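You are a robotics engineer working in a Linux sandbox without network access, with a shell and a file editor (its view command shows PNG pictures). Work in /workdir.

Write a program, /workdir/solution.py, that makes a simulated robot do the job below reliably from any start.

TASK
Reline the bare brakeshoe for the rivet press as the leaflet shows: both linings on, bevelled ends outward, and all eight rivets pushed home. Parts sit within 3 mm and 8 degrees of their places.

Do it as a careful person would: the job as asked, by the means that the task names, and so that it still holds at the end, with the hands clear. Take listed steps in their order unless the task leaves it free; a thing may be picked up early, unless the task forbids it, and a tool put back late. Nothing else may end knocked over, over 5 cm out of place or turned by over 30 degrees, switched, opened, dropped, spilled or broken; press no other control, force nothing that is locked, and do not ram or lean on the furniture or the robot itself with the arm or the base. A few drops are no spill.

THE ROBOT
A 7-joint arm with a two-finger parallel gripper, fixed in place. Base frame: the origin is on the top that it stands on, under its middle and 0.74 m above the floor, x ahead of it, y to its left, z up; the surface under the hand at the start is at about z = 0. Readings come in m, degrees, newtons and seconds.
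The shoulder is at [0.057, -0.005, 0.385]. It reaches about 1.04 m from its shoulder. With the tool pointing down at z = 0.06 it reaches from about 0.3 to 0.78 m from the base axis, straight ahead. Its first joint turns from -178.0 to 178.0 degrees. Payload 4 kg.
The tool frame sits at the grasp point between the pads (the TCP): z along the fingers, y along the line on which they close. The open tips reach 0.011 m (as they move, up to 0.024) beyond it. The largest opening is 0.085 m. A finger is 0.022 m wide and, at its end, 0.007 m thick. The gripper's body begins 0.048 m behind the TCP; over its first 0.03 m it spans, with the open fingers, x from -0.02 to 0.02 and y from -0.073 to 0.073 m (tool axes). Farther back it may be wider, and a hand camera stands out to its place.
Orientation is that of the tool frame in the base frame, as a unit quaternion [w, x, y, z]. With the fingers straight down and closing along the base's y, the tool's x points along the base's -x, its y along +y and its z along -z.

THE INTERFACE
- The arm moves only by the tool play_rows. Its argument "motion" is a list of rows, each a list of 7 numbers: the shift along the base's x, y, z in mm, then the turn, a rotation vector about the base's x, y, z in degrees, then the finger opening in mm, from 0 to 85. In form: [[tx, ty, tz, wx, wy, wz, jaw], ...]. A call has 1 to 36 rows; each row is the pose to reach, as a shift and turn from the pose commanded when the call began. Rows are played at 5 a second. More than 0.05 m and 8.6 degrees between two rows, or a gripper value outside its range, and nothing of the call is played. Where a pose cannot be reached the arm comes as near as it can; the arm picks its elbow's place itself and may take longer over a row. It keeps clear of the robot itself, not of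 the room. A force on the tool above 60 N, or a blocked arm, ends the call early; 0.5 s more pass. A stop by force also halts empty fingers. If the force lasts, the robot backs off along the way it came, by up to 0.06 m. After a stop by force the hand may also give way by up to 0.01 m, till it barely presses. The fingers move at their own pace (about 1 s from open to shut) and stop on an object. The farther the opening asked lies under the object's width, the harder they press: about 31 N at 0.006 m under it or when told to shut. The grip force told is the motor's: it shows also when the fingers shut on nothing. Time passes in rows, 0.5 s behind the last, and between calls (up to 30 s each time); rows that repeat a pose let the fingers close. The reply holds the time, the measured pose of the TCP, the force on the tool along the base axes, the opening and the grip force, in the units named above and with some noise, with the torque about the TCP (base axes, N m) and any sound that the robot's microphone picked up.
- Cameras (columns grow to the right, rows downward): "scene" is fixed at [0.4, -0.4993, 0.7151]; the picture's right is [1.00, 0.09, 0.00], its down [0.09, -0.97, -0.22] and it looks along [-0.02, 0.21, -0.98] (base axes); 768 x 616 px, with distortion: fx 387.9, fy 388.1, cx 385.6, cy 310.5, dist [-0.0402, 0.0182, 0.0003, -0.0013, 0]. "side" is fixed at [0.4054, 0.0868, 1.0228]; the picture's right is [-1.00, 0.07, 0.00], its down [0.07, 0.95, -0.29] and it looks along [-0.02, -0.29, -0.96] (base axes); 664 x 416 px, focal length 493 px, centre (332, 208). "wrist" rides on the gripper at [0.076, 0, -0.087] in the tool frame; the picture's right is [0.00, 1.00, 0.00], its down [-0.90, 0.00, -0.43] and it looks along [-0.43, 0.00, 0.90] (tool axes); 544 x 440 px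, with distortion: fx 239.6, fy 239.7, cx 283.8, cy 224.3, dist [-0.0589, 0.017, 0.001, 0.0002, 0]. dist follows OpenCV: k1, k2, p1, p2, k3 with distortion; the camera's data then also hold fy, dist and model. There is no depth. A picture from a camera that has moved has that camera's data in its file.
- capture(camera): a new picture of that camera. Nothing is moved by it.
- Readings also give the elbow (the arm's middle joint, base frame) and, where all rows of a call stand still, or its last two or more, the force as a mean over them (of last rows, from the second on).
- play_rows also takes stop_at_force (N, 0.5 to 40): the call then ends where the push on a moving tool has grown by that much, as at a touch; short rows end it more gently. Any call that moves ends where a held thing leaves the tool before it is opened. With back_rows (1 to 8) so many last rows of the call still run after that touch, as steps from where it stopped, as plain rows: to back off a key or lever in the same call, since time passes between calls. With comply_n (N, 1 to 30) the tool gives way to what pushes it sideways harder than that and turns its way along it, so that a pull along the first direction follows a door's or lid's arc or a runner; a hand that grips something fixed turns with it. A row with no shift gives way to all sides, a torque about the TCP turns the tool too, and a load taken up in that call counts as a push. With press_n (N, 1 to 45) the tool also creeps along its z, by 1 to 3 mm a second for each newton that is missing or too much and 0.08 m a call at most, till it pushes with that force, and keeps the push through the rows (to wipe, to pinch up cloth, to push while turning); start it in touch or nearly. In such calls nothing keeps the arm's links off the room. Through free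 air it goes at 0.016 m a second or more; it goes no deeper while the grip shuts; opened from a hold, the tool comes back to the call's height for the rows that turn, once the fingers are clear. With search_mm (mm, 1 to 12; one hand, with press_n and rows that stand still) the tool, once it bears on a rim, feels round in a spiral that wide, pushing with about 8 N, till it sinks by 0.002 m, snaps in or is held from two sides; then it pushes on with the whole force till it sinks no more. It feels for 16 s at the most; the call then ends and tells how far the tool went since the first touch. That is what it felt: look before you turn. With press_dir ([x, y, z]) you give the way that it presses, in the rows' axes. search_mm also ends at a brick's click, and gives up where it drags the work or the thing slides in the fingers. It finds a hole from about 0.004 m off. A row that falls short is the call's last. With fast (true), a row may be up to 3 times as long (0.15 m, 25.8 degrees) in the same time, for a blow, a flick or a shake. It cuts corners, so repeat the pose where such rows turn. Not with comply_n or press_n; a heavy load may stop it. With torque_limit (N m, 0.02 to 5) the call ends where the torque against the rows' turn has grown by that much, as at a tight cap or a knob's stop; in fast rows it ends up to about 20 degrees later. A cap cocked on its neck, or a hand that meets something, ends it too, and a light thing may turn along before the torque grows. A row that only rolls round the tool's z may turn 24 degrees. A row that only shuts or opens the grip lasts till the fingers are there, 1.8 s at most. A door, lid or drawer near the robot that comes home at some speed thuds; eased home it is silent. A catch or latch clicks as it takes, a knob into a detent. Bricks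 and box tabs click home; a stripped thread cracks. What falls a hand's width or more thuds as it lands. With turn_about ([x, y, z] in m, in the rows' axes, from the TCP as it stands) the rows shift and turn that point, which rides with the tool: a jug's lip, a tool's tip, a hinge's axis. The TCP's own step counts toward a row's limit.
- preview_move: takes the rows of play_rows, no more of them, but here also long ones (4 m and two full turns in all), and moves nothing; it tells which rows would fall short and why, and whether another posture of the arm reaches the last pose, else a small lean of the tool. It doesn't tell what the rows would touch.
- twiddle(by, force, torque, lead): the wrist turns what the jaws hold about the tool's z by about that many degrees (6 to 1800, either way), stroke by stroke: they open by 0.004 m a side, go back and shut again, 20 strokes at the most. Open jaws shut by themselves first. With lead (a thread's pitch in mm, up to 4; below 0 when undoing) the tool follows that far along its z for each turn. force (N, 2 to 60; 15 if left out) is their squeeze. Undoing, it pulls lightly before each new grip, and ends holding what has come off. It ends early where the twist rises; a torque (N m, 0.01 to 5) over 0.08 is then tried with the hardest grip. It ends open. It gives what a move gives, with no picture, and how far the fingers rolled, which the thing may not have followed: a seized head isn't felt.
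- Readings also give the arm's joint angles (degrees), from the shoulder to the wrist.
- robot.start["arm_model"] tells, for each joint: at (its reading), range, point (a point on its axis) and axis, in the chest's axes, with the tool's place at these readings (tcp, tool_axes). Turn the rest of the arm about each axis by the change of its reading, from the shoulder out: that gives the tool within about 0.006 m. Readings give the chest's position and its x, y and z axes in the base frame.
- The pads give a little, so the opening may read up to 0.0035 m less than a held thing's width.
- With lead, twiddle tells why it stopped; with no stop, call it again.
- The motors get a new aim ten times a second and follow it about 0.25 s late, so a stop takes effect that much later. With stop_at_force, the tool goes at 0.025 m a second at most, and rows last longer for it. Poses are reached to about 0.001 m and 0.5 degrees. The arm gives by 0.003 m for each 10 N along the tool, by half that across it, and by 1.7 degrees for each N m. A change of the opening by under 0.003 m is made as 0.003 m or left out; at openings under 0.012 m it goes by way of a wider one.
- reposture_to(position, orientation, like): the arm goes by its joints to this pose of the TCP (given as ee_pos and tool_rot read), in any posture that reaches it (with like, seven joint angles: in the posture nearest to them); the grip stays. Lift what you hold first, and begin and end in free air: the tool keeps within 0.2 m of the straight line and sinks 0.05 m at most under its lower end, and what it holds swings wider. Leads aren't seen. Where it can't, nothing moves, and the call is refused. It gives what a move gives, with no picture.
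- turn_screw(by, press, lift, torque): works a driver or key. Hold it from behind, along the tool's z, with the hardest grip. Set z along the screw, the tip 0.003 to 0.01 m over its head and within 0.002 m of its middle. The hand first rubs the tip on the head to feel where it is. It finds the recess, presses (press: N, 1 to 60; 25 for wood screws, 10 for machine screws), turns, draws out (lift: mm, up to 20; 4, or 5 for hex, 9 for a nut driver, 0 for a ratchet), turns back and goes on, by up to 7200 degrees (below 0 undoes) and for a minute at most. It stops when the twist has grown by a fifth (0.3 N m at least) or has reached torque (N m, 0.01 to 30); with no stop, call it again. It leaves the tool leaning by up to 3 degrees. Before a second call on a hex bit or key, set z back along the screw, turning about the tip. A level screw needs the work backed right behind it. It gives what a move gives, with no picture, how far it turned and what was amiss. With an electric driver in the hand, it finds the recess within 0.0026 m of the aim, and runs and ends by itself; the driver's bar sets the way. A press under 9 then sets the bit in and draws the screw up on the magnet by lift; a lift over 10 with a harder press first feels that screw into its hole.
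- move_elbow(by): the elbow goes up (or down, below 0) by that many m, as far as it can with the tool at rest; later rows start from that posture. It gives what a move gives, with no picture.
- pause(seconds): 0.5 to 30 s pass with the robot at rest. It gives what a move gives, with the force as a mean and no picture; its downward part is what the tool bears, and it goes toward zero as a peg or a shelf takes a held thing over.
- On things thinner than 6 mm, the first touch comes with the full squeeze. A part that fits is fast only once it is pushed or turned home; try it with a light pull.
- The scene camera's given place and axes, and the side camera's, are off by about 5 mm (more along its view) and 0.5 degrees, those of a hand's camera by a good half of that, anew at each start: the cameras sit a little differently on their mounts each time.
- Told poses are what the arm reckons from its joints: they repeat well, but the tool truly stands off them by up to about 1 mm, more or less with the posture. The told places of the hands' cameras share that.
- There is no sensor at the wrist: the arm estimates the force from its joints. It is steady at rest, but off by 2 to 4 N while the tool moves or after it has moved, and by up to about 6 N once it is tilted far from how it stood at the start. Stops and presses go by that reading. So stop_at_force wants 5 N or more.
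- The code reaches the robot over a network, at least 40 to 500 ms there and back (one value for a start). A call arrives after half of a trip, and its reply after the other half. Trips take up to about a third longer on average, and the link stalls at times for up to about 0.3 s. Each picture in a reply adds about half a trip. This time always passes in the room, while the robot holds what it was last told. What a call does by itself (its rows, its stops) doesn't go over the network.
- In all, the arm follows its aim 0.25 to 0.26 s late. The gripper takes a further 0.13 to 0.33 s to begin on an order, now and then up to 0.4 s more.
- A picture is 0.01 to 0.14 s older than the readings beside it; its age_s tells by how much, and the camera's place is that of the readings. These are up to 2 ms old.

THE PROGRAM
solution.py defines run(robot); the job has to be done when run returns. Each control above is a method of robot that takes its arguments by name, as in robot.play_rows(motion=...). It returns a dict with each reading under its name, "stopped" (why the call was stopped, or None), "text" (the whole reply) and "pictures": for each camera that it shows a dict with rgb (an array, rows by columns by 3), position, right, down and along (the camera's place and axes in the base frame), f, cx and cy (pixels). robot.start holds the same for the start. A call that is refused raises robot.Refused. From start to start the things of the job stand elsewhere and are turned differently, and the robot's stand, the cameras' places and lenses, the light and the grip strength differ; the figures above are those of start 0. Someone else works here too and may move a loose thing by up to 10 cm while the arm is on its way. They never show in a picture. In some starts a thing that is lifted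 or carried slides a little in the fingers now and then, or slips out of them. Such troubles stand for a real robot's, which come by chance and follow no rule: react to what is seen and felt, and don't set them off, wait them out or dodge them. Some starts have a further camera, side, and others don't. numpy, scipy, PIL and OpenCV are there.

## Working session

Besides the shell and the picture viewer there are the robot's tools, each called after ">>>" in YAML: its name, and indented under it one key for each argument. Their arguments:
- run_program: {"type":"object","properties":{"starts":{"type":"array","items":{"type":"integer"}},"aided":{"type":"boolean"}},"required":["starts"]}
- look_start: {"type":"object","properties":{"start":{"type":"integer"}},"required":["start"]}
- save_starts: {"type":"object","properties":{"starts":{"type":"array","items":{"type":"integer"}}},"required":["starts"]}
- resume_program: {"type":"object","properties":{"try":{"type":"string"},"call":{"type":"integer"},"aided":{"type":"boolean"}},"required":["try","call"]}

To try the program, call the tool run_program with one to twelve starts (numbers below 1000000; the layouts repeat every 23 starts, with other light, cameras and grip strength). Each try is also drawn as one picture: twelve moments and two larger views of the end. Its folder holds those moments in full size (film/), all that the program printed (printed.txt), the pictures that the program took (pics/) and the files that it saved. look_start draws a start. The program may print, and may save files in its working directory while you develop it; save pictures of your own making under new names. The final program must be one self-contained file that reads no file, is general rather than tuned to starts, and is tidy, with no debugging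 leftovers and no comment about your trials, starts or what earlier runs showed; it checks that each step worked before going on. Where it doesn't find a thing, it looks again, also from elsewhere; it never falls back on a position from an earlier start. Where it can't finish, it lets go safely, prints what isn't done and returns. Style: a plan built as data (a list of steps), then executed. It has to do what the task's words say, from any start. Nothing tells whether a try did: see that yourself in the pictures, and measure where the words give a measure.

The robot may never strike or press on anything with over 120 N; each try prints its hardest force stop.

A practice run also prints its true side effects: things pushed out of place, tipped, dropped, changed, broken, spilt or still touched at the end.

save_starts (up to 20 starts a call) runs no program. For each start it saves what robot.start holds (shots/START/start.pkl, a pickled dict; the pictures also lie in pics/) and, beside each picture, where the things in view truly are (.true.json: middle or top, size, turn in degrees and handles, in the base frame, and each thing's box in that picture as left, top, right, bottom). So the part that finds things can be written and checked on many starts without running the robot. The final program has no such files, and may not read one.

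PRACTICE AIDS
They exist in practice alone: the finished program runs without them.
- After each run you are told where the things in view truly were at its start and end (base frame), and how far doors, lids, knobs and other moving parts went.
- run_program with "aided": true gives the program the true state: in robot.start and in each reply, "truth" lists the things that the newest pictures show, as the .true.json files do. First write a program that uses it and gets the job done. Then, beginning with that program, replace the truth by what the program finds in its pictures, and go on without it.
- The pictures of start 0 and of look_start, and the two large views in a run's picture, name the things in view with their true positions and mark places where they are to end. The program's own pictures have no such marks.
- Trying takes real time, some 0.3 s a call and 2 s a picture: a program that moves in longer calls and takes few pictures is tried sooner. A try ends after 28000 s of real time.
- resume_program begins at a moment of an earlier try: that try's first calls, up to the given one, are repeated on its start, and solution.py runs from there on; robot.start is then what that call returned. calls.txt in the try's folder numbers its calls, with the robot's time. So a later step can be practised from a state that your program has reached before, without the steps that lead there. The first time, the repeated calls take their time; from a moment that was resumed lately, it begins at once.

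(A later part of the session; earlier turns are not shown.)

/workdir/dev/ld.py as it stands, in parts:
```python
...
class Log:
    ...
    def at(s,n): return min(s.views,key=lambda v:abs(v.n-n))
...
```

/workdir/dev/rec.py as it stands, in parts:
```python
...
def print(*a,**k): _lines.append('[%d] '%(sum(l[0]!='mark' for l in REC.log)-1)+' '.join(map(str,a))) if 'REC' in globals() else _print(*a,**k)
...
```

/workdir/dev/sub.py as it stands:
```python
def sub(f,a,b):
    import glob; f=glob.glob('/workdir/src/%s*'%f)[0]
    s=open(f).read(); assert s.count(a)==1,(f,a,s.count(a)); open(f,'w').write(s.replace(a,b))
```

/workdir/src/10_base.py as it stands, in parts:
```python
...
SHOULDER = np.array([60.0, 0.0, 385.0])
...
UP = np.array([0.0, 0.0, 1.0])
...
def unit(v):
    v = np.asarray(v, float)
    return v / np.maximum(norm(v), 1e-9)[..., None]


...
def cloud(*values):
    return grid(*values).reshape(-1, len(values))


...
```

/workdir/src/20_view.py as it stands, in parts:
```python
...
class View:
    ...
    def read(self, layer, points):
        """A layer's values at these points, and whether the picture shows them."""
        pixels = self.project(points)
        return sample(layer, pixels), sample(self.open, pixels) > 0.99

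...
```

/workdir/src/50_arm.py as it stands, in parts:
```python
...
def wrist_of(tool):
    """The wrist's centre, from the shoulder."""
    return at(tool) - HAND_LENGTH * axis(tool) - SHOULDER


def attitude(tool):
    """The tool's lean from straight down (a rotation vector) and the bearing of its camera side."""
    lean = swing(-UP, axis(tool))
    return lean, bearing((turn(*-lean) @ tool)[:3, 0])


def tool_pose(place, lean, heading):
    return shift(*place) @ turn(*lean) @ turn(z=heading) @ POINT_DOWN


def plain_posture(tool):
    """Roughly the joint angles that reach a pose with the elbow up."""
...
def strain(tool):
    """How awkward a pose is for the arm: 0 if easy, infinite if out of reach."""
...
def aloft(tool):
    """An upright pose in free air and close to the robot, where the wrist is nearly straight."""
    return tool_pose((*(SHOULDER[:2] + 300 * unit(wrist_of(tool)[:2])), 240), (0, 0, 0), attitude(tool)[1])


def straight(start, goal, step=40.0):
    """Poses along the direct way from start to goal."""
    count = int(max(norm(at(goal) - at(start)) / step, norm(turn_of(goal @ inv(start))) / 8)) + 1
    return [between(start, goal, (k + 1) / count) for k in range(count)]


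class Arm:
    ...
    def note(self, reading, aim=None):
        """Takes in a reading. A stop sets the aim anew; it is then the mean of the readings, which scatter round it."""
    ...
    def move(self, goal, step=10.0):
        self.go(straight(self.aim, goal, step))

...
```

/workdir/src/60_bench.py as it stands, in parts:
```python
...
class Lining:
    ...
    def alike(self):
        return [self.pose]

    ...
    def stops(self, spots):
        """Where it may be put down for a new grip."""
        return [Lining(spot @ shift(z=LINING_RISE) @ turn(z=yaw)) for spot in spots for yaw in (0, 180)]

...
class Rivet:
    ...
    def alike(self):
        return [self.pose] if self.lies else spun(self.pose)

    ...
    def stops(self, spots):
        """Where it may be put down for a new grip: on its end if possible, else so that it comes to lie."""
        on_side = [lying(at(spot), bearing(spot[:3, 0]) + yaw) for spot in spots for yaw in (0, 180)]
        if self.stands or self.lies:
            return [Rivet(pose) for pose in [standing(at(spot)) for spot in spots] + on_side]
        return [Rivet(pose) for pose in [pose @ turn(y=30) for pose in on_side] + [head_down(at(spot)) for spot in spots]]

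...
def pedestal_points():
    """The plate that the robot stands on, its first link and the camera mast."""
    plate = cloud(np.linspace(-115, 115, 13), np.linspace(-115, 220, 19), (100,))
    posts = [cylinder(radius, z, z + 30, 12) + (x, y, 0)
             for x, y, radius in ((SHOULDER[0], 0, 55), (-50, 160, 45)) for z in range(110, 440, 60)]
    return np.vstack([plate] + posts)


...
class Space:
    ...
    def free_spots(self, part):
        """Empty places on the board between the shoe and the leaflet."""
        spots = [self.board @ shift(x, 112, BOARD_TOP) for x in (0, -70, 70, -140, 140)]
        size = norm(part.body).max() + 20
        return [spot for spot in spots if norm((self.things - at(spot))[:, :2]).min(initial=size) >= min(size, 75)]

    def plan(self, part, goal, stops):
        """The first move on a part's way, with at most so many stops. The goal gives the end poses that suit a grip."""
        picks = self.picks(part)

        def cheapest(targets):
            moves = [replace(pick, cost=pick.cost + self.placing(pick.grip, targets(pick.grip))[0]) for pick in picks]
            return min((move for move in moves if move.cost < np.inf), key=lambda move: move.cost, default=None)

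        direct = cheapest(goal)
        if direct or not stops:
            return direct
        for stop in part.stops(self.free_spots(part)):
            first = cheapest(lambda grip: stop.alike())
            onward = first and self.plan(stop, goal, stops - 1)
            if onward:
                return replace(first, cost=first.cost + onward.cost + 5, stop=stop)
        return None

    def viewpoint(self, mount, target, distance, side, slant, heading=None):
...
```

```bash
cd /workdir && cat src/40_parts.py src/45_things.py; cat dev/build.sh dev/sub.py dev/trace.py dev/rec.py dev/n.sh; ls runs | tail -20
```

```text
# ---------------------------------------------------------------- finding linings

def lining_guesses(view):
    """Poses for each four dark spots that are spaced like a lining's bores."""
    pits = cv2.morphologyEx(cv2.GaussianBlur(view.lightness(), (0, 0), 1), cv2.MORPH_BLACKHAT, disc(31))
    tan = cv2.blur(ramp(-view.blueness(), 0.03, 0.13), (31, 31)) > 0.6
    spots = np.array(peaks(cv2.GaussianBlur(pits, (0, 0), 3) * view.open * tan, 15, 0.2)[:50], float).reshape(-1, 2)[:, ::-1]
    pairs = [(a, b) for a, b in itertools.combinations(spots, 2) if 16 < norm(b - a) < 80]
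    bores = np.array([at(BORES[k]) for k in (2, 0, 1, 3)]) * (1, 1, 0)
    for (a, b), (c, d) in itertools.combinations(pairs, 2):
        c, d = (c, d) if (b - a) @ (d - c) > 0 else (d, c)
        along, across = (c + d - a - b) / 2, (b + d - a - c) / 2
        area = along[1] * across[0] - along[0] * across[1]
        if norm(b - a - d + c) < 0.4 * norm(across) and 1.2 < abs(area) / (across @ across) < 3.4:
            rays = view.rays(np.array([a, b, c, d] if area > 0 else [b, a, d, c]))
            _, turns, places, errors = cv2.solvePnPGeneric(bores, rays, np.eye(3), None, flags=cv2.SOLVEPNP_IPPE)
            for rotation, place, error in zip(turns, places, np.ravel(errors)):
                pose = view.camera @ shift(*place.ravel()) @ turn(*np.degrees(rotation.ravel())) @ shift(z=5)
                if error * view.focus[0] < 2 and 0 < at(pose)[2] < 135 and axis(pose)[2] > 0.4:
                    yield pose


def lining_support(views, pose):
    """The support of a lining's worse half, since one half can be mistaken for the other."""
    return min(edge_support(views, posed(pose, LINING_EDGES[LINING_EDGES[:, 0] * end > 0])) for end in (-1, 1))


def fit_lining(views, guess):
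    """The better of the two ways round that a lining may lie: its pose and its support."""
    fits = [fit_edges(views, LINING_EDGES, guess @ turn(z=spin), (5, 5, 5, 5, 5, 5)) for spin in (0, 180)]
    pose = best_of(fits)[0]
    return pose, lining_support(views, pose)


def find_linings(views):
    """The poses of the linings that lie face up in these pictures."""
    found = []
    for view in views:
        for guess in lining_guesses(view):
            if any(near(guess, pose, 40) for pose in found):
                continue
            level = shift(*at(guess)) @ turn(z=bearing(guess[:3, 0]))
            fits = [fit_edges([view], LINING_EDGES, start, (8, 8, 12, 10, 10, 6), (8, 6, 4, 3, 2)) for start in (guess, level)]
            fits = [fit_lining(views, pose) for pose, support in fits if support > 0.45]
            pose, support = best_of(fits)
            if support > 0.5:
                found.append(pose)
    return found


# ---------------------------------------------------------------- finding rivets

def cylinder(radius, low, high, count=24):
    rim = circle_edge(radius, count)[:, :3]
    return np.r_[rim + low * UP, rim + high * UP]


RIVET_HULLS = (cylinder(HEAD_RADIUS, -HEAD_HALF, HEAD_HALF),
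               np.r_[cylinder(SHANK_RADIUS, CHAMFER - SHANK_END, -HEAD_HALF), cylinder(SHANK_RADIUS - CHAMFER, -SHANK_END, 0, 12)])
RIVET_MIDDLE = -8 * UP
RIVET_TOP = cylinder(HEAD_RADIUS + 0.5, HEAD_HALF, HEAD_HALF + 4)


def standing(place):
    return shift(*place) @ shift(z=SHANK_END)


def head_down(place):
    return shift(*place) @ shift(z=HEAD_HALF) @ turn(y=180)


def lying(place, yaw):
    """A rivet on its side, with its head towards this bearing."""
    return shift(*place) @ turn(z=yaw) @ shift(-RIVET_MIDDLE[2], 0, HEAD_RADIUS + 0.2) @ turn(y=81)


def inside_rivet(view, pose, pixels):
    """How far each pixel lies inside the outline of a rivet at this pose."""
    head, end = view.project(carry(pose, [(0, 0, 0), (0, 0, -SHANK_END)]))
    angles = bearing(end - head) + np.arange(0, 360, 15)
    normals = np.array([cos(angles), sin(angles)])
    spread = normals.T @ pixels.T
    outlines = [(view.project(carry(pose, hull)) @ normals).max(0) for hull in RIVET_HULLS]
    return np.maximum(*((outline[:, None] - spread).min(0) for outline in outlines))


class Brass:
    """Where a picture shows brass: yellower than the board, or a small white glint."""

    def __init__(self, view, board_tint, glints=True):
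        yellow, red, bright = cv2.split(view.tints() - board_tint)
        white = ramp(bright, 0, 0.1) * ramp(-red, 0.02, 0.06) * ramp(yellow, -0.45, -0.35)
        glint = specks(white * ramp(prominence(bright, 31), 0.06, 0.16), 45)
        self.view = view
        self.share = np.minimum(ramp(yellow, 0.1, 0.3) + glint * glints, 1)

    def patch(self, pose, radius=19):
        """The pixels round a rivet, with their shares of brass."""
        middle = carry(pose, RIVET_MIDDLE)
        half = int(min(radius * self.view.focus[0] / max(carry(inv(self.view.camera), middle)[2], 60), 50))
        offsets = cloud(range(-half, half + 1), range(-half, half + 1))
        pixels = np.round(self.view.project(middle)) + offsets[norm(offsets) <= half]
        pixels = pixels[sample(self.view.open, pixels) > 0.99]
        return self.view, pixels, sample(self.share, pixels)


def rivet_score(patches, pose):
    """How much brass a rivet at this pose explains, and its support: 1 if brass fills its outline and ends there."""
    depth = np.concatenate([inside_rivet(view, pose, pixels) for view, pixels, _ in patches])
    share = np.concatenate([share for _, _, share in patches])
    cover, halo = ramp(depth, -1, 1), (depth > -4.5) & (depth < -2)
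    gain = cover @ (2 * share - cover)
    return gain, gain / max(cover @ cover, 60) - 2 * share[halo].sum() / max(halo.sum(), 1)


def fit_rivet(maps, guess, slack):
    """Fits a rivet's outline to the brass. Gives the pose, the brass explained and the support."""
    patches = [brass.patch(guess) for brass in maps]
    change = np.zeros(6)

    def misses(trial):
        return np.concatenate([ramp(inside_rivet(view, nudge(guess, trial), pixels), -softness, softness) - share
                               for view, pixels, share in patches])

    for softness in (3, 3, 2, 2, 1.5, 1, 1, 1):
        change = settle(misses, change, slack, 2)
    return nudge(guess, change), *rivet_score(patches, nudge(guess, change))


def brass_spots(maps, board, centre, span):
    """Places on the bench over which the pictures agree on brass, best first."""
    steps = np.arange(-span, span + 1, 2.0)
    floor = grid(centre[0] + steps, centre[1] + steps, (0,))[:, :, 0]
    floor[..., 2] = floor_height(floor)
    floor = carry(board, floor)
    views, layers = [brass.view for brass in maps], [np.log(brass.share + 0.05) for brass in maps]
    score = 0
    for height in (3, 7, 12, 17, 22):
        agreed, count = vote(views, layers, floor + height * UP)
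        score = np.maximum(score, ndimage.gaussian_filter(np.exp(agreed) * (count > 1), 1.5))
    return [floor[cell] for cell in peaks(score, 7, 0.25)[:24]]


def rivet_at(maps, place):
    """The best of the ways that a rivet may rest at a place, as fit_rivet gives it."""
    patches = [brass.patch(standing(place), 25) for brass in maps]
    on_side = [lying(place, yaw) @ shift(z=slide) for yaw in range(0, 360, 20) for slide in (-6, 0)]
    on_side = sorted(on_side, key=lambda pose: -rivet_score(patches, pose)[0])
    reverse = next(pose for pose in on_side if axis(pose) @ axis(on_side[0]) < 0)
    fits = [fit_rivet(maps, pose, (4, 4, 2, 1, 1, 0)) for pose in (standing(place), head_down(place))]
    fits += [fit_rivet(maps, pose, (2, 4, 4, 15, 3, 0)) for pose in (on_side[0], reverse)]
    return best_of(fits)


def grounded(pose, board):
    """A rivet's pose, set down on the table, the board or the cradle plate if it is nearly there."""
    lowest = carry(inv(board) @ pose, np.vstack(RIVET_HULLS))[:, 2].min()
    drop = min((lowest - floor for floor in (0, BOARD_TOP, CRADLE_TOP)), key=abs)
    return shift(z=-drop) @ pose if abs(drop) < 5 else pose


def find_rivets(maps, board, centre, span):
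    """The poses of the loose rivets round a place of the board's frame, the surest first."""
    fits = [rivet_at(maps, place) for place in brass_spots(maps, board, centre, span)]
    found = []
    for pose, _, support in sorted(fits, key=lambda fit: -fit[1]):
        if support > 0.35 and all(norm(carry(pose, RIVET_MIDDLE) - carry(other, RIVET_MIDDLE)) > 11 for other in found):
            found.append(grounded(pose, board))
    return found


def brass_in_bore(maps, bore):
    """The share of a bore's mouth that shows brass; None if it is hidden."""
    points = carry(bore, np.vstack([cylinder(radius, -1, -1, 8) for radius in (1.5, 3, 4)]))
    share, count = vote([brass.view for brass in maps], [brass.share for brass in maps], points)
    return np.average(share, weights=count) if count.mean() > 0.7 else None


# ---------------------------------------------------------------- finding what stands in the way

def on_leaflet(across, up):
    return carry(turn(x=-LEAFLET_LEAN), cloud(across, (0,), up))


def leaflet_points(views, board, board_tint):
    """The leaflet, found by its white margin; no points if the pictures don't show it."""
    cell, half = 3, LEAFLET_HALF
    tints = [view.tints() - board_tint for view in views]
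    whites = [ramp(-tint[..., 0], 0.08, 0.15) * ramp(tint[..., 2], -0.05, 0.15) for tint in tints]
    margin, beside = (np.round(np.r_[on_leaflet(np.linspace(10 - half, half - 10, 12), (inset,)),
                                     on_leaflet((inset - half, half - inset), (15, 35, 55, 75, 95))]) for inset in (4, -5))
    floor = grid(np.arange(-540, 541, cell), np.arange(60, 480, cell), (0,))[:, :, 0]
    maps = {z: vote(views, whites, carry(board, floor + z * UP))[0] for z in {*margin[:, 2], *beside[:, 2]}}
    yaws = np.arange(-24, 25, 1.0)
    scores = np.array([pattern_mean(maps, margin, yaw, cell) - pattern_mean(maps, beside, yaw, cell) for yaw in yaws])
    best = np.unravel_index(scores.argmax(), scores.shape)
    pose = board @ shift(*floor[best[1:]]) @ turn(z=yaws[best[0]])
    sheet = np.r_[on_leaflet(np.linspace(-half, half, 54), np.arange(0, 60, 8)),
                  on_leaflet(np.linspace(-half, half, 22), np.linspace(70, LEAFLET_LENGTH, 13))]
    return carry(pose, sheet) if scores[best] > 0.25 else np.empty((0, 3))


def cloth_points(views, board):
    """The outside of the heap that looks blue from everywhere, apart from the cradle."""
    floor = grid(np.arange(-640, 641, 6), np.arange(-200, 280, 6), (0,))[:, :, 0]
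    layers = [ramp(view.blueness(), 0.05, 0.15) for view in views]
    heap = (abs(floor[..., 0]) > CRADLE_X + 40) | (abs(floor[..., 1]) > CRADLE_Y + 40)
    points = []
    for height in range(6, 135, 8):
        blue, count = vote(views, layers, carry(board, floor[heap] + height * UP))
        heap[heap] = (blue > 0.85) & (count > 1)
        heap = ndimage.binary_fill_holes(heap)
        inner = ndimage.binary_erosion(heap)
        points.append(floor[heap & ~inner] + height * UP)
        heap = inner
    return carry(board, np.vstack(points + [floor[heap] + height * UP]))


cd /workdir; cat src/*.py "$@" dev/trace.py dev/rec.py > solution.py; python -m py_compile solution.py; rm -rf __pycache__
def sub(f,a,b):
    import glob; f=glob.glob('/workdir/src/%s*'%f)[0]
    s=open(f).read(); assert s.count(a)==1,(f,a,s.count(a)); open(f,'w').write(s.replace(a,b))
# ---- development tracing
def _d(a,b):
    m=inv(a)@b; return '%s %s'%(at(m),turn_of(m))
import sys as _sys, functools as _ft
def _wrap(name,show,callers=None):
    owner,attr=(globals()[name.split('.')[0]],name.split('.')[1]) if '.' in name else (None,name)
    f=getattr(owner,attr) if owner else globals()[attr]
    @_ft.wraps(f)
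    def g(*a,**k):
        who=_sys._getframe(1).f_code.co_name; r=f(*a,**k); globals()['_who']=who
        if callers is None or who not in callers: print(who+'>'+attr,show(r,*a,**k))
        return r
    setattr(owner,attr,g) if owner else globals().__setitem__(attr,g)
def _mk(kind,r,g): REC.mark(kind,pose=r[0],guess=g,who=_who,rest=r[1:]); return ''
_wrap('fit_edges',lambda r,v,m,g,*a:_mk('lin' if m is LINING_EDGES else 'shoe',r,g)+'%s sup %.2f'%(_d(g,r[0]),r[1]),('find_linings','fit_lining','refit_held','<listcomp>','<genexpr>'))
_wrap('fit_rivet',lambda r,m,g,*a:_mk('riv',r,g)+'%s gain %.0f sup %.2f'%(_d(g,r[0]),r[1],r[2]),('rivet_at','refit_held','<listcomp>','<genexpr>'))
def _held(kind):
    def f(r,s,v,t,g):
        globals()['_who']='refit_held'; return _mk(kind,r,g)+'%s %s'%(_d(g,r[0]),r[1])+(' sup %.2f'%edge_support([v],posed(r[0],LINING_EDGES)) if kind=='lin' else '')
    return f
_wrap('Rivet.refit_held',_held('riv')); _wrap('Lining.refit_held',_held('lin'))
_wrap('fit_lining',lambda r,v,g:_mk('lin',r,g)+'%s sup %.2f'%(_d(g,r[0]),r[1]),('find_linings','<genexpr>'))
_wrap('calibrate',lambda r,v,b,m:(REC.mark('cal',board=r[0],mount=r[1]),at(r[0]),_d(m,r[1]),'%.2f'%r[2])[1:])
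_wrap('board_tint',lambda r,*a:REC.mark('tint',tint=r))
_wrap('misfit',lambda r,*a:'%.2f %.2f'%r,('confirm_lining',))
_wrap('brass_in_bore',lambda r,m,b:(REC.mark('bore',pose=b,share=r,views=len(m)),r and round(r,2))[1])
def _lam(g): return np.degrees(np.arctan2(-g.pose[0,2],-g.pose[2,2]))
_wrap('Job.choose',lambda m,s,*a:'%s at %s tilt %.0f cost %.1f lam %.0f w%d stop %s j %s'%(m.part.name,s.on_board(m.part.pose),angle_between(axis(m.part.pose),UP),m.cost,_lam(m.grip),m.grip.width,m.stop and (s.on_board(m.stop.pose),getattr(m.stop,'tilt','')),np.round(plain_posture(m.tool))))
_wrap('Job.survey',lambda r,s,c:'%s: '%np.round(c)+' '.join('%s%s%d'%(p.name[0],s.on_board(p.pose).round().astype(int),angle_between(axis(p.pose),UP)) for p in s.loose))
_wrap('Arm.touch',lambda r,s,g,*a:'%s left %.1f'%(bool(s.stopped),r))
_wrap('Arm.grip',lambda r,s,o:'%.0f gap %.1f'%(o,s.gap),('let_go','push_rivet'))
_wrap('Arm.unwind',lambda r,s,g:np.round(s.joints))
_re=Arm.raise_elbow
def _r(s):
    j=np.round(s.joints); _re(s)
    if abs(j[2])>40: print('travel>raise_elbow',j,np.round(s.joints))
Arm.raise_elbow=_r
_perform=Step.perform
def _p(s,job): print('== STEP',s,'t=%.0f'%[l[2]['t'] for l in REC.log if 't' in l[2]][-1]); REC.mark('step',text=str(s)); _perform(s,job)
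Step.perform=_p

# ---- development recorder
import pickle as _pickle, traceback as _tb
np.set_printoptions(precision=1, suppress=True, linewidth=170)
class Recorder:
    def __init__(s, robot):
        s._r=robot; s.Refused=robot.Refused; s.start=robot.start; s.log=[('start',{},s._slim(robot.start))]; s.truth=robot.start.get('truth')
    def _slim(s,r):
        r=dict(r); r['pictures']={k:{**{a:b for a,b in v.items() if a!='rgb'},'png':cv2.imencode('.png',v['rgb'])[1]} for k,v in r.get('pictures',{}).items()}; return r
    def mark(s,tag,**kw): s.log.append(('mark',{'tag':tag,**kw},{}))
    def __getattr__(s,name):
        f=getattr(s._r,name)
        def call(**kw):
            r=f(**kw); s.log.append((name,kw,s._slim(r))); s.truth=r.get('truth') or s.truth
            if r.get('stopped') and 'as was asked' not in r['stopped'] or 'short' in r['text'] or 'sound' in r['text']: print('  !!',name,r.get('t'),str(r['stopped'])[:120],[l[:200] for l in r['text'].split('\n') if 'short' in l or 'sound' in l])
            return r
        return call
_run=run
_print=print; _lines=[]
def print(*a,**k): _lines.append('[%d] '%(sum(l[0]!='mark' for l in REC.log)-1)+' '.join(map(str,a))) if 'REC' in globals() else _print(*a,**k)
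def run(robot):
    global REC
    REC=Recorder(robot)
    try: _run(REC)
    except Exception: print(_tb.format_exc()); _print('CRASH',_tb.format_exc()[-300:])
    finally: open('notes.txt','w').write('\n'.join(_lines)+'\n'); _pickle.dump(REC.log,open('log.pkl','wb'))
# n.sh RUN START FROM TO
awk -v a=$3 -v b=$4 '{n=substr($1,2)+0; if(n>=a&&n<=b)print}' /workdir/runs/$1_start$2/notes.txt | grep -v -E 'brass_in_bore' | sed -E 's/ +/ /g; s/\[ /[/g; s/ \]/]/g; s/-?0\.([] ])/0\1/g' | cut -c1-${5:-170}
011_start0
011_start2
011_start3
011_start8
012_start12
012_start2
012_start3
012_start8
013_start25
013_start26
013_start39
013_start43
014_start24
014_start27
014_start28
014_start30
014_start33
014_start34
014_start40
014_start42
```

```bash
cd /workdir && cat dev/ld.py dev/s.py; grep -n -E 'unwind|!!|raise_elbow|choose|: ' runs/014_start28/notes.txt | grep -v survey | cut -c1-230 | head -50
```

```text
import sys,glob,pickle,time
exec(''.join(open(f).read() for f in sorted(glob.glob('/workdir/src/*.py'))))
from PIL import Image
np.set_printoptions(precision=2, suppress=True, linewidth=170)
def unpic(p): return {**p,'rgb':cv2.imdecode(p['png'],1)}
class Log:
    def __init__(s,d):
        s.name=d.rstrip('/').split('/')[-1]; s.log=pickle.load(open(d+'/log.pkl','rb')); st=s.log[0][2]; st['pictures']={k:unpic(v) for k,v in st['pictures'].items()}
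        class R: start=st
        s.arm=A=Arm(R); A.told_mount=A.mount; s.truth=st.get('truth'); s.views=[]; tag=''; n=0; truth=s.truth; s.marks=[]
        for name,kw,r in s.log:
            if name=='mark' and kw['tag']=='cal': s.board=kw['board']; A.mount=kw['mount']
        for name,kw,r in s.log[1:]:
            if name=='mark': tag=kw['tag']; s.marks.append((n,kw)); continue
            n+=1; truth=r.get('truth') or truth
            if 'ee_pos' in r: A.note(r)
            if name=='capture':
                p=unpic(r['pictures'][kw['camera']]); v=View(p,A.tool,A.gap,A.mount) if kw['camera']=='wrist' else View(p); v.tag=tag; v.n=n; v.truth=truth; s.views.append(v); tag=''
        s.end=truth
        if s.name[:3] in('006','007'):
            s.board,A.mount,s.sup=calibrate(s.tagged('shoe')+s.tagged('jaw')[:2],s.board,A.told_mount)
            for v in s.views: v.seat(A.mount)
    def tagged(s,t): return [v for v in s.views if v.tag.startswith(t)]
    def at(s,n): return min(s.views,key=lambda v:abs(v.n-n))
    def things(s,n): return [t for t in s.truth if n in t['name']] or [t for v in s.views for t in v.truth if n in t['name']][:1]
SURV=sorted(glob.glob('/workdir/runs/00[67]_*'))
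def pack(ims,out,W=1900):
    x=y=h=0;pos=[]
    for im in ims:
        if x+im.shape[1]>W: x=0;y+=h;h=0
        pos.append((x,y));x+=im.shape[1];h=max(h,im.shape[0])
    M=Image.new('RGB',(max(p[0]+im.shape[1] for p,im in zip(pos,ims)),y+h))
    for p,im in zip(pos,ims): M.paste(Image.fromarray(np.clip(im,0,255).astype(np.uint8)),p)
    M.save(out)
def crop(v,P,h,scale,layer=None,pts=()):
    u=np.round(v.project(np.array(P,float))); im=v.rgb if layer is None else np.dstack([layer]*3).astype(np.float32)
    im=cv2.resize(cv2.getRectSubPix(im,(2*h+1,2*h+1),(float(u[0]),float(u[1]))),None,fx=scale,fy=scale,interpolation=cv2.INTER_CUBIC)
    im=np.ascontiguousarray(np.clip(im,0,255).astype(np.uint8))
    for Q,col in zip(pts,((0,255,0),(255,0,0),(0,100,255))):
        for a in v.project(Q): cv2.circle(im,tuple((((a-u+h+.5)*scale-.5)*16).astype(int).tolist()),10,col,-1,cv2.LINE_AA,4)
    return im
def yellow(L):
    ys=[]
    for v in L.tagged('shoe'):
        y,ok=v.read(v.tints(),carry(L.board,cloud(np.r_[-200:200:8],np.r_[70:170:8],(12,)))); ys+=list(y[ok])
    return np.median(ys,0)
def C(t): return np.array(t['centre'])*1000
def outline(v,pose,h,scale,layer=None,pts=()):
    P=carry(pose,RIVET_MIDDLE); im=crop(v,P,h,scale,layer,pts); u=np.round(v.project(P)); n=im.shape[0]
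    px=(cloud(range(n),range(n))[:,::-1]+.5)/scale-.5-h+u; d=inside_rivet(v,pose,px).reshape(n,n)
    im[(abs(d)<.5/scale)&(np.add.outer(range(n),range(n))%4<2)]=(0,255,255); return im
def marks(L,k,n): return [m for i,m in L.marks if i==n and m['tag']==k]
def calls(L,a,b,text=False):
    cs=[c for c in L.log if c[0]!='mark']
    for n in range(a,b+1):
        name,kw,r=cs[n]
        if 'ee_pos' in r: print(n,name,len(kw.get('motion',[])),np.round(kw.get('motion',[[0]])[-1],1),np.array(r['ee_pos'])*1000,r['force'],r['finger_gap'],r['t'],r['stopped'] if text else bool(r['stopped']))

def track(L,name,a=0,b=9999,least=0.5):
    "prints changes of truth positions in the true board frame"
    s=L.things('brakeshoe')[0]; B=inv(shift(*C(s)[:2])@turn(z=s['yaw'])); known=[]; cs=[c for c in L.log if c[0]!='mark']
    for n,(nm,kw,r) in enumerate(cs):
        for t in r.get('truth') or []:
            if name in t['name']:
                p=carry(B,C(t))
                if not any(norm(p-k)<least for k in known):
                    known.append(p)
                    if a<=n<=b: print(n,nm,t['name'],p.round(1),t.get('tilt'),t['yaw'])
def R(n,s): 
    L=Log('/workdir/runs/%03d_start%d'%(n,s)); L.tint=[m['tint'] for i,m in L.marks if m['tag']=='tint'][-1]; return L
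def show(ims,W=1900):
    import os
    if os.path.exists('/workdir/view/a.png'): os.remove('/workdir/view/a.png')
    pack(ims,'/workdir/view/a.png',W)
# summary of a run: s.py RUN
exec(open('/workdir/dev/ld.py').read())
import re
for d in sorted(glob.glob('/workdir/runs/%s_*'%sys.argv[1]),key=lambda d:int(d.split('start')[1])):
    N=open(d+'/notes.txt').read().split('\n'); tries=''; k=0; push=[]
    for l in N:
        if 'insert_rivet>touch' in l: k+=1
        if 'STEP' in l and k: tries+='%x'%k; k=0
    print('---',d.split('_')[-1],'feels',tries,'unwinds',sum('unwind' in l for l in N),'relays',sum('put_down>survey' in l for l in N),'misfit',[l.split()[2] for l in N if 'misfit' in l and float(l.split()[2])<20][:8])
    for l in N:
        if l and '>' not in l[:40] and '== STEP' not in l and 'preview_move' not in l and not ('!!' in l and 'left the tool' in l): print('   ',l[:150])
    L=Log(d)
    if L.truth:
        sh=L.things('brakeshoe') or [t for v in L.views for t in v.truth if 'brakeshoe' in t['name']]; TB=inv(shift(*C(sh[0])[:2])@turn(z=sh[0]['yaw'])); T=[t for v in L.views[-4:] for t in v.truth]+L.end
        want=[carry(lining_seat(s)@b,(0,0,-14.4)) for s in (-1,1) for b in BORES]
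        print('    truth: rivets',[round(float(min(norm(carry(TB,C(t))-w) for t in T if 'rivet' in t['name'])),1) for w in want],'max force',max(norm(np.array(r['force'])) for _,_,r in L.log if 'force' in r).round())
3:[14] travel>raise_elbow [ 89.  40.  42. 109. -40.  50. -24.] [ 71.  35.  15. 108. -19.  42. -44.]
9:[36] travel>raise_elbow [ 45.  71. -42.  49.  20.  68.  91.] [ 56.  65.  -6.  50. -16.  68. 108.]
12:[45] fetch>choose lining at [-320.3  -71.1   30.4] tilt 4 cost 2.0 lam -12 w56 stop None j [78. 72.  0. 48. -3. 51. 14.]
13:[46] travel>raise_elbow [111.  65.  48.  84. -34.  29. -44.] [ 96.  57.  18.  83.  25.  27. -90.]
29:[69] fetch>choose rivet at [-263.7   25.6   33.5] tilt 1 cost 2.2 lam 22 w12 stop None j [80. 75.  0. 45. 24. 63. 76.]
41:[89] fetch>choose rivet at [-234.8  121.7   33.5] tilt 1 cost 2.5 lam 22 w12 stop None j [72. 74.  0. 48. 27. 59. 82.]
42:[90] travel>raise_elbow [ 44.  54. -43.  88.  41.  66.  74.] [66. 46. -5. 89.  9. 56. 99.]
54:[110] fetch>choose rivet at [-252.8  171.7   33.5] tilt 0 cost 2.8 lam 22 w12 stop None j [68. 75.  0. 43. 25. 55. 98.]
66:[130] fetch>choose rivet at [-222.7  174.5   33.5] tilt 1 cost 2.3 lam 22 w12 stop None j [68. 75.  0. 45. 27. 59. 87.]
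78:[150] fetch>choose lining at [264.  -34.7  34.3] tilt 1 cost 3.2 lam 18 w56 stop None j [ 51.  50.   0. 138.  60.  13. -22.]
94:[173] fetch>choose rivet at [344.  127.5  33.5] tilt 0 cost 2.0 lam 22 w12 stop None j [ 27.  50.   0. 129.  78.  22.   3.]
106:[193] fetch>choose rivet at [311.4  35.4  33.5] tilt 1 cost 1.8 lam 22 w12 stop None j [ 37.  50.   0. 131.  48.  22.  -1.]
119:[215] fetch>choose rivet at [281.   38.3  33.5] tilt 0 cost 1.8 lam 16 w12 stop None j [ 39.  48.   0. 134.  64.  15.  -7.]
134:[241] fetch>choose rivet at [321.8 205.1   6.2] tilt 80 cost 26.3 lam -80 w12 stop (array([  8. , 112. ,  18.2]), np.float64(81.0)) j [  8.  53.   0. 113.  -0.  14.  -6.]
139:[256] travel>raise_elbow [ 78.  61.  49. 100. -62.  49. -89.] [  52.   51.    4.   99.   -8.   29. -131.]
141:[268] fetch>choose rivet at [  7.8 111.9  18.1] tilt 82 cost 13.1 lam 37 w12 stop (array([ -0. , 112. ,  33.5]), np.float64(0.0)) j [ 24.  64.   0. 121.  62. -47.   7.]
147:[284] travel>raise_elbow [  75.   81.   49.   48.  152.  -95. -138.] [  70.   77.   31.   48.  168.  -92. -146.]
148:[285] travel>unwind [119.  45.  95. 129. 130. -66. -93.]
149:[286]   !! play_rows 564.7 None ['out of reach, approached as far as the arm can: row 14 (row 14: joint 6, 7 at its end (1 is at the shoulder); short by 0.009 m and 7.0 degrees)']
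150:[287] insert rivet 4 right: the arm fell short
151:[289] travel>raise_elbow [ 110.   89.  118.  119.  103. -113. -175.] [ 110.   89.  118.  119.  103. -113. -175.]
152:[290] travel>unwind [ 117.   74.  118.  128.  121. -100. -168.]
153:[293] travel>raise_elbow [ 133.   86.  107.  120.  104. -102. -170.] [ 135.   72.   93.  120.  110.  -83. -175.]
154:[294] travel>unwind [ 142.   61.  107.  128.  124.  -84. -171.]
155:[297] travel>raise_elbow [ 114.   68.   89.  127.  101.  -73. -148.] [  94.   36.   41.  127.  126.  -27. -172.]
156:[298] travel>unwind [ 119.   66.  112.  128.  122.  -91. -146.]
157:[301] travel>raise_elbow [ 115.   80.   91.  101.  117.  -86. -131.] [  95.   47.   35.  100.  165.  -52. -173.]
158:[302] travel>unwind [ 133.   42.   92.  129.  132.  -63. -130.]
160:[305] travel>raise_elbow [117.  47.  62. 127. 122. -34. -73.] [ 101.   36.   36.  127.  156.  -19. -107.]
161:[306] travel>unwind [135.  42.  92. 129. 132. -63. -73.]
162:[309] travel>raise_elbow [ 103.   62.   91.  124.  108.  -83. -163.] [  96.   41.   65.  124.  120.  -55. -176.]
163:[310] travel>unwind [ 112.   41.   91.  129.  132.  -63. -175.]
172:[312] fetch>choose rivet at [  0.3 112.1  33.5] tilt 1 cost 2.3 lam 22 w12 stop None j [59. 63.  0. 76. 16. 60. 27.]
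173:[313] travel>raise_elbow [ 97.  28.  52. 135. 122. -18. -16.] [ 82.  23.  31. 135. 154. -10. -48.]
174:[315] travel>unwind [ 56.  14.  -4. 127.   2.  39.  36.]
```

```bash
cd /workdir && grep -n -E 'unwind|!!|raise_elbow|choose|: ' runs/014_start34/notes.txt | grep -v survey | cut -c1-400 | head -30; cat dev/t14.py
```

```text
3:[11] travel>raise_elbow [-27.  38. -51. 120.  46.  48. -13.] [ -8.  29. -22. 121.  24.  37.   9.]
7:[24] travel>raise_elbow [-103.   36.  -45.  135.   35.   36.   66.] [-88.  30. -24. 136.  16.  31.  88.]
10:[37] travel>raise_elbow [-19.  58. -44.  86.  21.  49.  77.] [ -4.  50. -14.  87. -13.  47. 104.]
13:[48] fetch>choose lining at [-343.2 -100.2   29.4] tilt 5 cost 1.2 lam -0 w56 stop None j [36. 64.  0. 70.  6. 48. 64.]
29:[71] fetch>choose rivet at [-338.5  126.    33.5] tilt 0 cost 2.1 lam 22 w12 stop None j [24. 74.  0. 48. 25. 63. 72.]
41:[91] fetch>choose rivet at [-308.2   81.8   33.5] tilt 1 cost 2.5 lam 22 w12 stop None j [27. 63.  0. 77. 36. 40. 78.]
54:[113] fetch>choose rivet at [-276.2   58.6   33.5] tilt 0 cost 2.1 lam 22 w12 stop None j [27. 66.  0. 67. 25. 58. 53.]
66:[133] fetch>choose rivet at [-259.9  187.5   21.5] tilt 1 cost 3.1 lam 22 w12 stop None j [15. 74.  0. 48. 22. 66. 58.]
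78:[153] fetch>choose lining at [249.2 -51.1  34.5] tilt 1 cost 11.2 lam 34 w56 stop None j [-92.  57.   0. 133. -47.  26.  13.]
79:[154]   !! preview_move None None ["would fall short: row 25 (row 25: the arm would meet the robot's body; short by 0.041 m and 0.0 degrees; no clear posture reaches the last pose from here; it does with the tool turned by [15.0, 20.0, "]
80:[156] travel>unwind [-89.  14.   4. 127.  -2.  39. -33.]
81:[157]   !! play_rows 301.2 None ["out of reach, approached as far as the arm can: row 15 (row 15: the arm would meet the robot's body; short by 0.041 m and 0.0 degrees)"]
82:[158] lay lining right: the arm fell short
83:[163] travel>raise_elbow [  10.   44.   43.  140.  -27.   38. -121.] [ -18.   38.    4.  139.    9.   33. -166.]
84:[171] travel>raise_elbow [-70.  46. -56. 133.  62.  57.  41.] [-41.  32. -12. 134.  39.  33.  68.]
87:[174] fetch>choose lining at [249.2 -51.2  34.4] tilt 1 cost 11.6 lam -34 w56 stop None j [ -92.   57.    0.  133.  -47.   26. -167.]
88:[175]   !! preview_move None None ["would fall short: row 23, 24 (row 23: the arm would meet the robot's body; short by 0.004 m and 0.0 degrees; no clear posture reaches the last pose from here)"]
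89:[177] travel>unwind [-93.  14.   0. 127.  -0.  39. 145.]
90:[178]   !! play_rows 351.2 None ["out of reach, approached as far as the arm can: row 15 (row 15: the arm would meet the robot's body; short by 0.042 m and 0.0 degrees)"]
91:[179] lay lining right: the arm fell short
94:[192] fetch>choose lining at [249.3 -51.   34.6] tilt 0 cost 11.8 lam -40 w56 stop None j [ 12.  63.   0. 138.  66.  27. 150.]
98:[201] travel>raise_elbow [ 56.  81.  62. 141. -66.  41. -67.] [  28.   59.   20.  140.   27.   16. -168.]
111:[217] fetch>choose rivet at [311.9  98.9  33.5] tilt 1 cost 2.2 lam 22 w12 stop None j [-70.  52.   0. 112. -22.  36. -18.]
112:[218] travel>raise_elbow [  75.   44.   48.  139.   11.   18. -155.] [  69.   41.   39.  139.   29.   20. -174.]
116:[226] travel>raise_elbow [ -42.   56.   42.  113.  126.  -59. -167.] [ -48.   52.   33.  113.  131.  -54. -173.]
117:[227] travel>unwind [ -12.   33.   82.  128.  139.  -55. -168.]
122:[234] travel>raise_elbow [   8.   47.   52.  122.  124.  -69. -146.] [ -11.   38.   23.  121.  137.  -52. -161.]
127:[240] fetch>choose rivet at [326.6 167.7  33.5] tilt 1 cost 2.6 lam 22 w12 stop None j [-69.  56.   0.  97. -20.  47. -22.]
131:[248] travel>raise_elbow [ -42.   62.   46.   99.  124.  -71. -173.] [ -43.   60.   43.   99.  126.  -69. -175.]
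132:[249] travel>unwind [ -11.   37.   87.  128.  135.  -59. -164.]
# coverage of the planner for lying rivets and displaced linings
exec(open('/workdir/dev/ld.py').read())
import json
L=Log(SURV[1]); cloth=carry(inv(L.board),cloth_points(L.tagged('shoe')+L.tagged('survey'),L.board))
def layout(n):
    T={}
    for f in glob.glob('shots/%d/pics/*.true.json'%n):
        j=json.load(open(f)); j=j if isinstance(j,list) else j.get('things')
        for t in j:
            if 'centre' in t: T[(t['name'],tuple(t['centre']))]=t
    T=list(T.values()); g=lambda k:[t for t in T if k in t['name']]
    s=g('brakeshoe')[0]; B=shift(*C(s)[:2])@turn(z=s['yaw']); lf=g('leaflet')
    P=shift(*C(lf[0])[:2])@turn(z=lf[0]['yaw'])@shift(y=-95) if lf else B@shift(y=210)
    return B,g,carry(P,np.r_[on_leaflet(np.linspace(-210,210,54),np.arange(0,60,8)),on_leaflet(np.linspace(-210,210,22),np.linspace(70,305,13))]),P
def rgoal(B,sd): return lambda grip:spun(B@lining_seat(sd)@BORES[1]@shift(z=SHANK_END-10))*bool(protrusion(grip)>10.5 and not grip.rough)
def code(m): return '-' if not m else 'D' if m.stop is None else 's' if getattr(m.stop,'stands',1) else 'w' if m.grip.width>20 else 'l'
if __name__=='__main__':
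  for n in range(22):
    B,g,leaf,P=layout(n); out=[]
    for t in g('rivet'):
        if t['tilt']>45:
            c=C(t); q=carry(inv(B),c); S=Space(B,[leaf,carry(B,cloth)],[],0)
            out.append((q[:2].round().tolist(),''.join(code(S.plan(Rivet(B@lying((q[0],q[1],floor_height(q)),y)),rgoal(B,np.sign(q[0])),2)) for y in range(0,360,30))))
    print(n,at(inv(B))[:2].round(),round(bearing(B[:3,0])),'leaflet',at(inv(B)@P)[:2].round(),out,flush=True)
```

```bash
cd /workdir && cat > dev/t20.py <<'E'
import pickle,glob,re
for d in sorted(glob.glob('runs/01[1-9]_*')):
    try: log=[c for c in pickle.load(open(d+'/log.pkl','rb')) if c[0]!='mark']
    except Exception as e: continue
    for n,(name,kw,r) in enumerate(log):
        if name=='preview_move' and 'would fall short' in r['text']:
            t=r['text']; nxt=[(m,rr) for m,_,rr in log[n+1:n+6]]
            short=any('out of reach' in rr.get('text','') for m,rr in nxt[2:4])
            why=re.findall(r'row \d+: ([^;(]*)',t)[-1][:30]
            print(d[5:],n,why,'|','NOCLEAR' if 'no clear posture' in t else 'another' if 'another posture' in t else t[-90:].replace('\n',' '),'| then short' if short else '| then ok')
E
python dev/t20.py | cut -c1-200 | awk -F'|' '{k=$2"|"$3; c[k]++; if(c[k]<=5)print} END{for(k in c)print c[k],k}'
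```

```text
011_start2 399 joint 7 at its end  | another | then ok
011_start2 553 joint 7 at its end  | another | then ok
011_start8 147 joint 6, 7 at its end  | another | then ok
011_start8 336 the arm would meet the robot's | another | then ok
011_start8 562 the arm would meet the robot's | another | then short
014_start34 154 the arm would meet the robot's | NOCLEAR | then short
014_start34 175 the arm would meet the robot's | NOCLEAR | then short
2  NOCLEAR | then short
1  another | then short
4  another | then ok
```

```bash
cd /workdir && cat > dev/j.py <<'E'
exec(open('/workdir/dev/ld.py').read())
L=Log('/workdir/runs/%s_start%s'%tuple(sys.argv[1:3])); cs=[c for c in L.log if c[0]!='mark']; A=L.arm
np.set_printoptions(precision=0)
for n in range(int(sys.argv[3]),int(sys.argv[4])+1):
    name,kw,r=cs[n]
    if 'ee_pos' in r and name!='capture':
        A.note(r); print(n,name[:7],len(kw.get('motion',[])),at(A.tool),'lean',attitude(A.tool)[0][:2],'hd %.0f'%attitude(A.tool)[1],np.array(A.joints),plain_posture(A.tool),'%.1f'%strain(A.tool))
E
python dev/j.py 014 34 216 236;  python dev/j.py 014 34 241 250
```

```text
216 play_ro 11 [329.  13. 161.] lean [-34. -12.] hd -110 [  75.   44.   48.  139.   11.   18. -155.] [ 41.  36.   0. 138.  61.  38. 149.] 1.6
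218 move_el 0 [330.  13. 161.] lean [-34. -12.] hd -110 [  69.   41.   39.  139.   29.   20. -174.] [ 41.  36.   0. 138.  61.  38. 150.] 1.6
220 play_ro 15 [ 234. -283.   82.] lean [21. -6.] hd -108 [ -43.   56.   42.  113.  126.  -59. -168.] [-70.  48.   0. 112. -21.  40. -20.] 0.0
222 play_ro 2 [ 235. -282.   72.] lean [21. -6.] hd -108 [ -43.   57.   41.  113.  124.  -58. -167.] [-70.  50.   0. 112. -21.  38. -19.] 0.0
223 play_ro 9 [ 235. -282.   54.] lean [21. -6.] hd -108 [ -44.   59.   40.  113.  122.  -57. -165.] [-70.  52.   0. 112. -22.  36. -18.] 0.0
224 play_ro 3 [ 236. -282.   54.] lean [21. -6.] hd -108 [ -44.   59.   40.  113.  122.  -57. -165.] [-70.  52.   0. 112. -22.  36. -18.] 0.0
225 play_ro 4 [ 235. -282.   82.] lean [21. -6.] hd -108 [ -42.   56.   42.  113.  126.  -59. -167.] [-70.  48.   0. 112. -21.  39. -20.] 0.0
226 move_el 0 [ 235. -282.   82.] lean [21. -6.] hd -108 [ -48.   52.   33.  113.  131.  -54. -173.] [-70.  48.   0. 112. -21.  39. -20.] 0.0
227 play_ro 7 [ 162. -282.  240.] lean [0. 0.] hd -108 [ -12.   33.   82.  128.  139.  -55. -168.] [-70.  14.   0. 127.   0.  39. -38.] 0.0
228 play_ro 12 [364. -33. 156.] lean [25.  6.] hd -49 [  10.   47.   53.  122.  124.  -69. -148.] [-26.  36.   0. 120. -28.  44.   1.] 0.0
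230 play_ro 2 [365. -33. 147.] lean [26.  5.] hd -48 [   9.   48.   52.  122.  122.  -68. -145.] [-26.  38.   0. 121. -31.  43.   4.] 0.0
231 play_ro 9 [368. -30. 129.] lean [26.  5.] hd -48 [   7.   51.   50.  122.  120.  -67. -143.] [-26.  41.   0. 121. -33.  40.   8.] 0.0
232 play_ro 3 [368. -30. 129.] lean [26.  5.] hd -48 [   7.   51.   50.  122.  120.  -67. -143.] [-26.  41.   0. 121. -33.  40.   8.] 0.0
233 play_ro 4 [364. -33. 157.] lean [26.  5.] hd -48 [   8.   47.   52.  122.  124.  -69. -146.] [-27.  36.   0. 121. -30.  44.   5.] 0.0
234 move_el 0 [364. -33. 156.] lean [26.  5.] hd -48 [ -11.   38.   23.  121.  137.  -52. -161.] [-27.  37.   0. 121. -30.  44.   5.] 0.0
236 play_ro 6 [364. -31. 152.] lean [ 8. -8.] hd -51 [  -1.   28.   20.  139.  116.  -22. -151.] [-16.  27.   0. 138. -49.  13.  13.] 0.0
242 play_ro 12 [ 272. -342.   82.] lean [23. -7.] hd -108 [ -42.   62.   46.   98.  125.  -71. -173.] [-69.  53.   0.  97. -19.  50. -24.] 0.0
244 play_ro 2 [ 271. -342.   72.] lean [23. -7.] hd -108 [ -42.   63.   45.   98.  124.  -70. -173.] [-69.  54.   0.  97. -19.  49. -23.] 0.0
245 play_ro 9 [ 272. -342.   54.] lean [22. -7.] hd -108 [ -42.   64.   44.   98.  122.  -69. -172.] [-69.  56.   0.  97. -20.  47. -22.] 0.0
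246 play_ro 3 [ 272. -342.   54.] lean [22. -7.] hd -108 [ -42.   64.   44.   98.  122.  -69. -172.] [-69.  56.   0.  97. -20.  47. -22.] 0.0
247 play_ro 4 [ 272. -342.   82.] lean [22. -7.] hd -108 [ -42.   62.   46.   99.  124.  -71. -173.] [-69.  53.   0.  98. -19.  50. -24.] 0.0
248 move_el 0 [ 272. -342.   82.] lean [22. -7.] hd -108 [ -43.   60.   43.   99.  126.  -69. -175.] [-69.  53.   0.  98. -19.  50. -24.] 0.0
249 play_ro 8 [ 166. -280.  240.] lean [0. 0.] hd -108 [ -11.   37.   87.  128.  135.  -59. -164.] [-69.  14.   0. 127.  -0.  39. -38.] 0.0
250 play_ro 20 [286. -68. 123.] lean [20. -1.] hd 13 [-17.  38.  30. 139. 119. -39. -65.] [-39.  36.   0. 138. -44.  24.  94.] 0.0
```

```bash
cd /workdir && python - <<'E'
exec(open('dev/sub.py').read())
sub(50,'''    """An upright pose in free air and close to the robot, where the wrist is nearly straight."""
    return tool_pose((*(SHOULDER[:2] + 300 * unit(wrist_of(tool)[:2])), 240), (0, 0, 0), attitude(tool)[1])
''','''    """A pose in free air and close to the robot, leaning outward so that the wrist is nearly straight."""
    outward = unit(wrist_of(tool) * (1, 1, 0))
    return tool_pose(SHOULDER + 430 * outward - 115 * UP, 25 * np.cross(outward, UP), attitude(tool)[1])
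''')
sub(60,'''    plate = cloud(np.linspace(-115, 115, 13), np.linspace(-115, 220, 19), (100,))''','''    plate = cloud(np.linspace(-120, 120, 13), np.linspace(-120, 225, 19), (104,))''')
sub(60,'''        for stop in part.stops(self.free_spots(part)):
            first = cheapest(lambda grip: stop.alike())
            onward = first and self.plan(stop, goal, stops - 1)
            if onward:
                return replace(first, cost=first.cost + onward.cost + 5, stop=stop)
        return None
''','''        for choice in part.stops(self.free_spots(part)):
            moves = []
            for stop in choice:
                first = cheapest(lambda grip: stop.alike())
                onward = first and self.plan(stop, goal, stops - 1)
                if onward:
                    moves.append(replace(first, cost=first.cost + onward.cost + 5, stop=stop))
            if moves:
                return min(moves, key=lambda move: move.cost)
        return None
''')
E
grep -n "stops" src/*.py; sed -n 134,146p runs/014_start28/notes.txt | cut -c1-200
```

```text
src/60_bench.py:53:    def stops(self, spots):
src/60_bench.py:108:    def stops(self, spots):
src/60_bench.py:270:    def plan(self, part, goal, stops):
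src/60_bench.py:271:        """The first move on a part's way, with at most so many stops. The goal gives the end poses that suit a grip."""
src/60_bench.py:279:        if direct or not stops:
src/60_bench.py:281:        for choice in part.stops(self.free_spots(part)):
src/60_bench.py:285:                onward = first and self.plan(stop, goal, stops - 1)
src/70_job.py:373:            stops = [pose for stop in self.held.stops(spots) for pose in stop.alike()]
src/70_job.py:374:            target = space.placing(self.grip, stops)[1]
[241] fetch>choose rivet at [321.8 205.1   6.2] tilt 80 cost 26.3 lam -80 w12 stop (array([  8. , 112. ,  18.2]), np.float64(81.0)) j [  8.  53.   0. 113.  -0.  14.  -6.]
[244] refit>fit_rivet [-0.   0.3 -1.9] [0.8 0.  0. ] gain 295 sup 0.82
[246] pick_up>touch True left 3.6
[248] pick_up>grip 0 gap 12.0
[253] lower>touch True left 8.3
[256] travel>raise_elbow [ 78.  61.  49. 100. -62.  49. -89.] [  52.   51.    4.   99.   -8.   29. -131.]
[268] put_down>survey [ 8. 82.]: r[  8 112  18]81
[268] fetch>choose rivet at [  7.8 111.9  18.1] tilt 82 cost 13.1 lam 37 w12 stop (array([ -0. , 112. ,  33.5]), np.float64(0.0)) j [ 24.  64.   0. 121.  62. -47.   7.]
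[271] refit>fit_rivet [-0.   0.4  0.5] [-0.7 -0.  -0. ] gain 308 sup 1.06
[273] pick_up>touch True left 3.1
[275] pick_up>grip 0 gap 12.0
[279] inspect_load>refit_held [-2.  -0.2  0. ] [0. 0. 0.] True
[281] lower>touch True left 9.3
```

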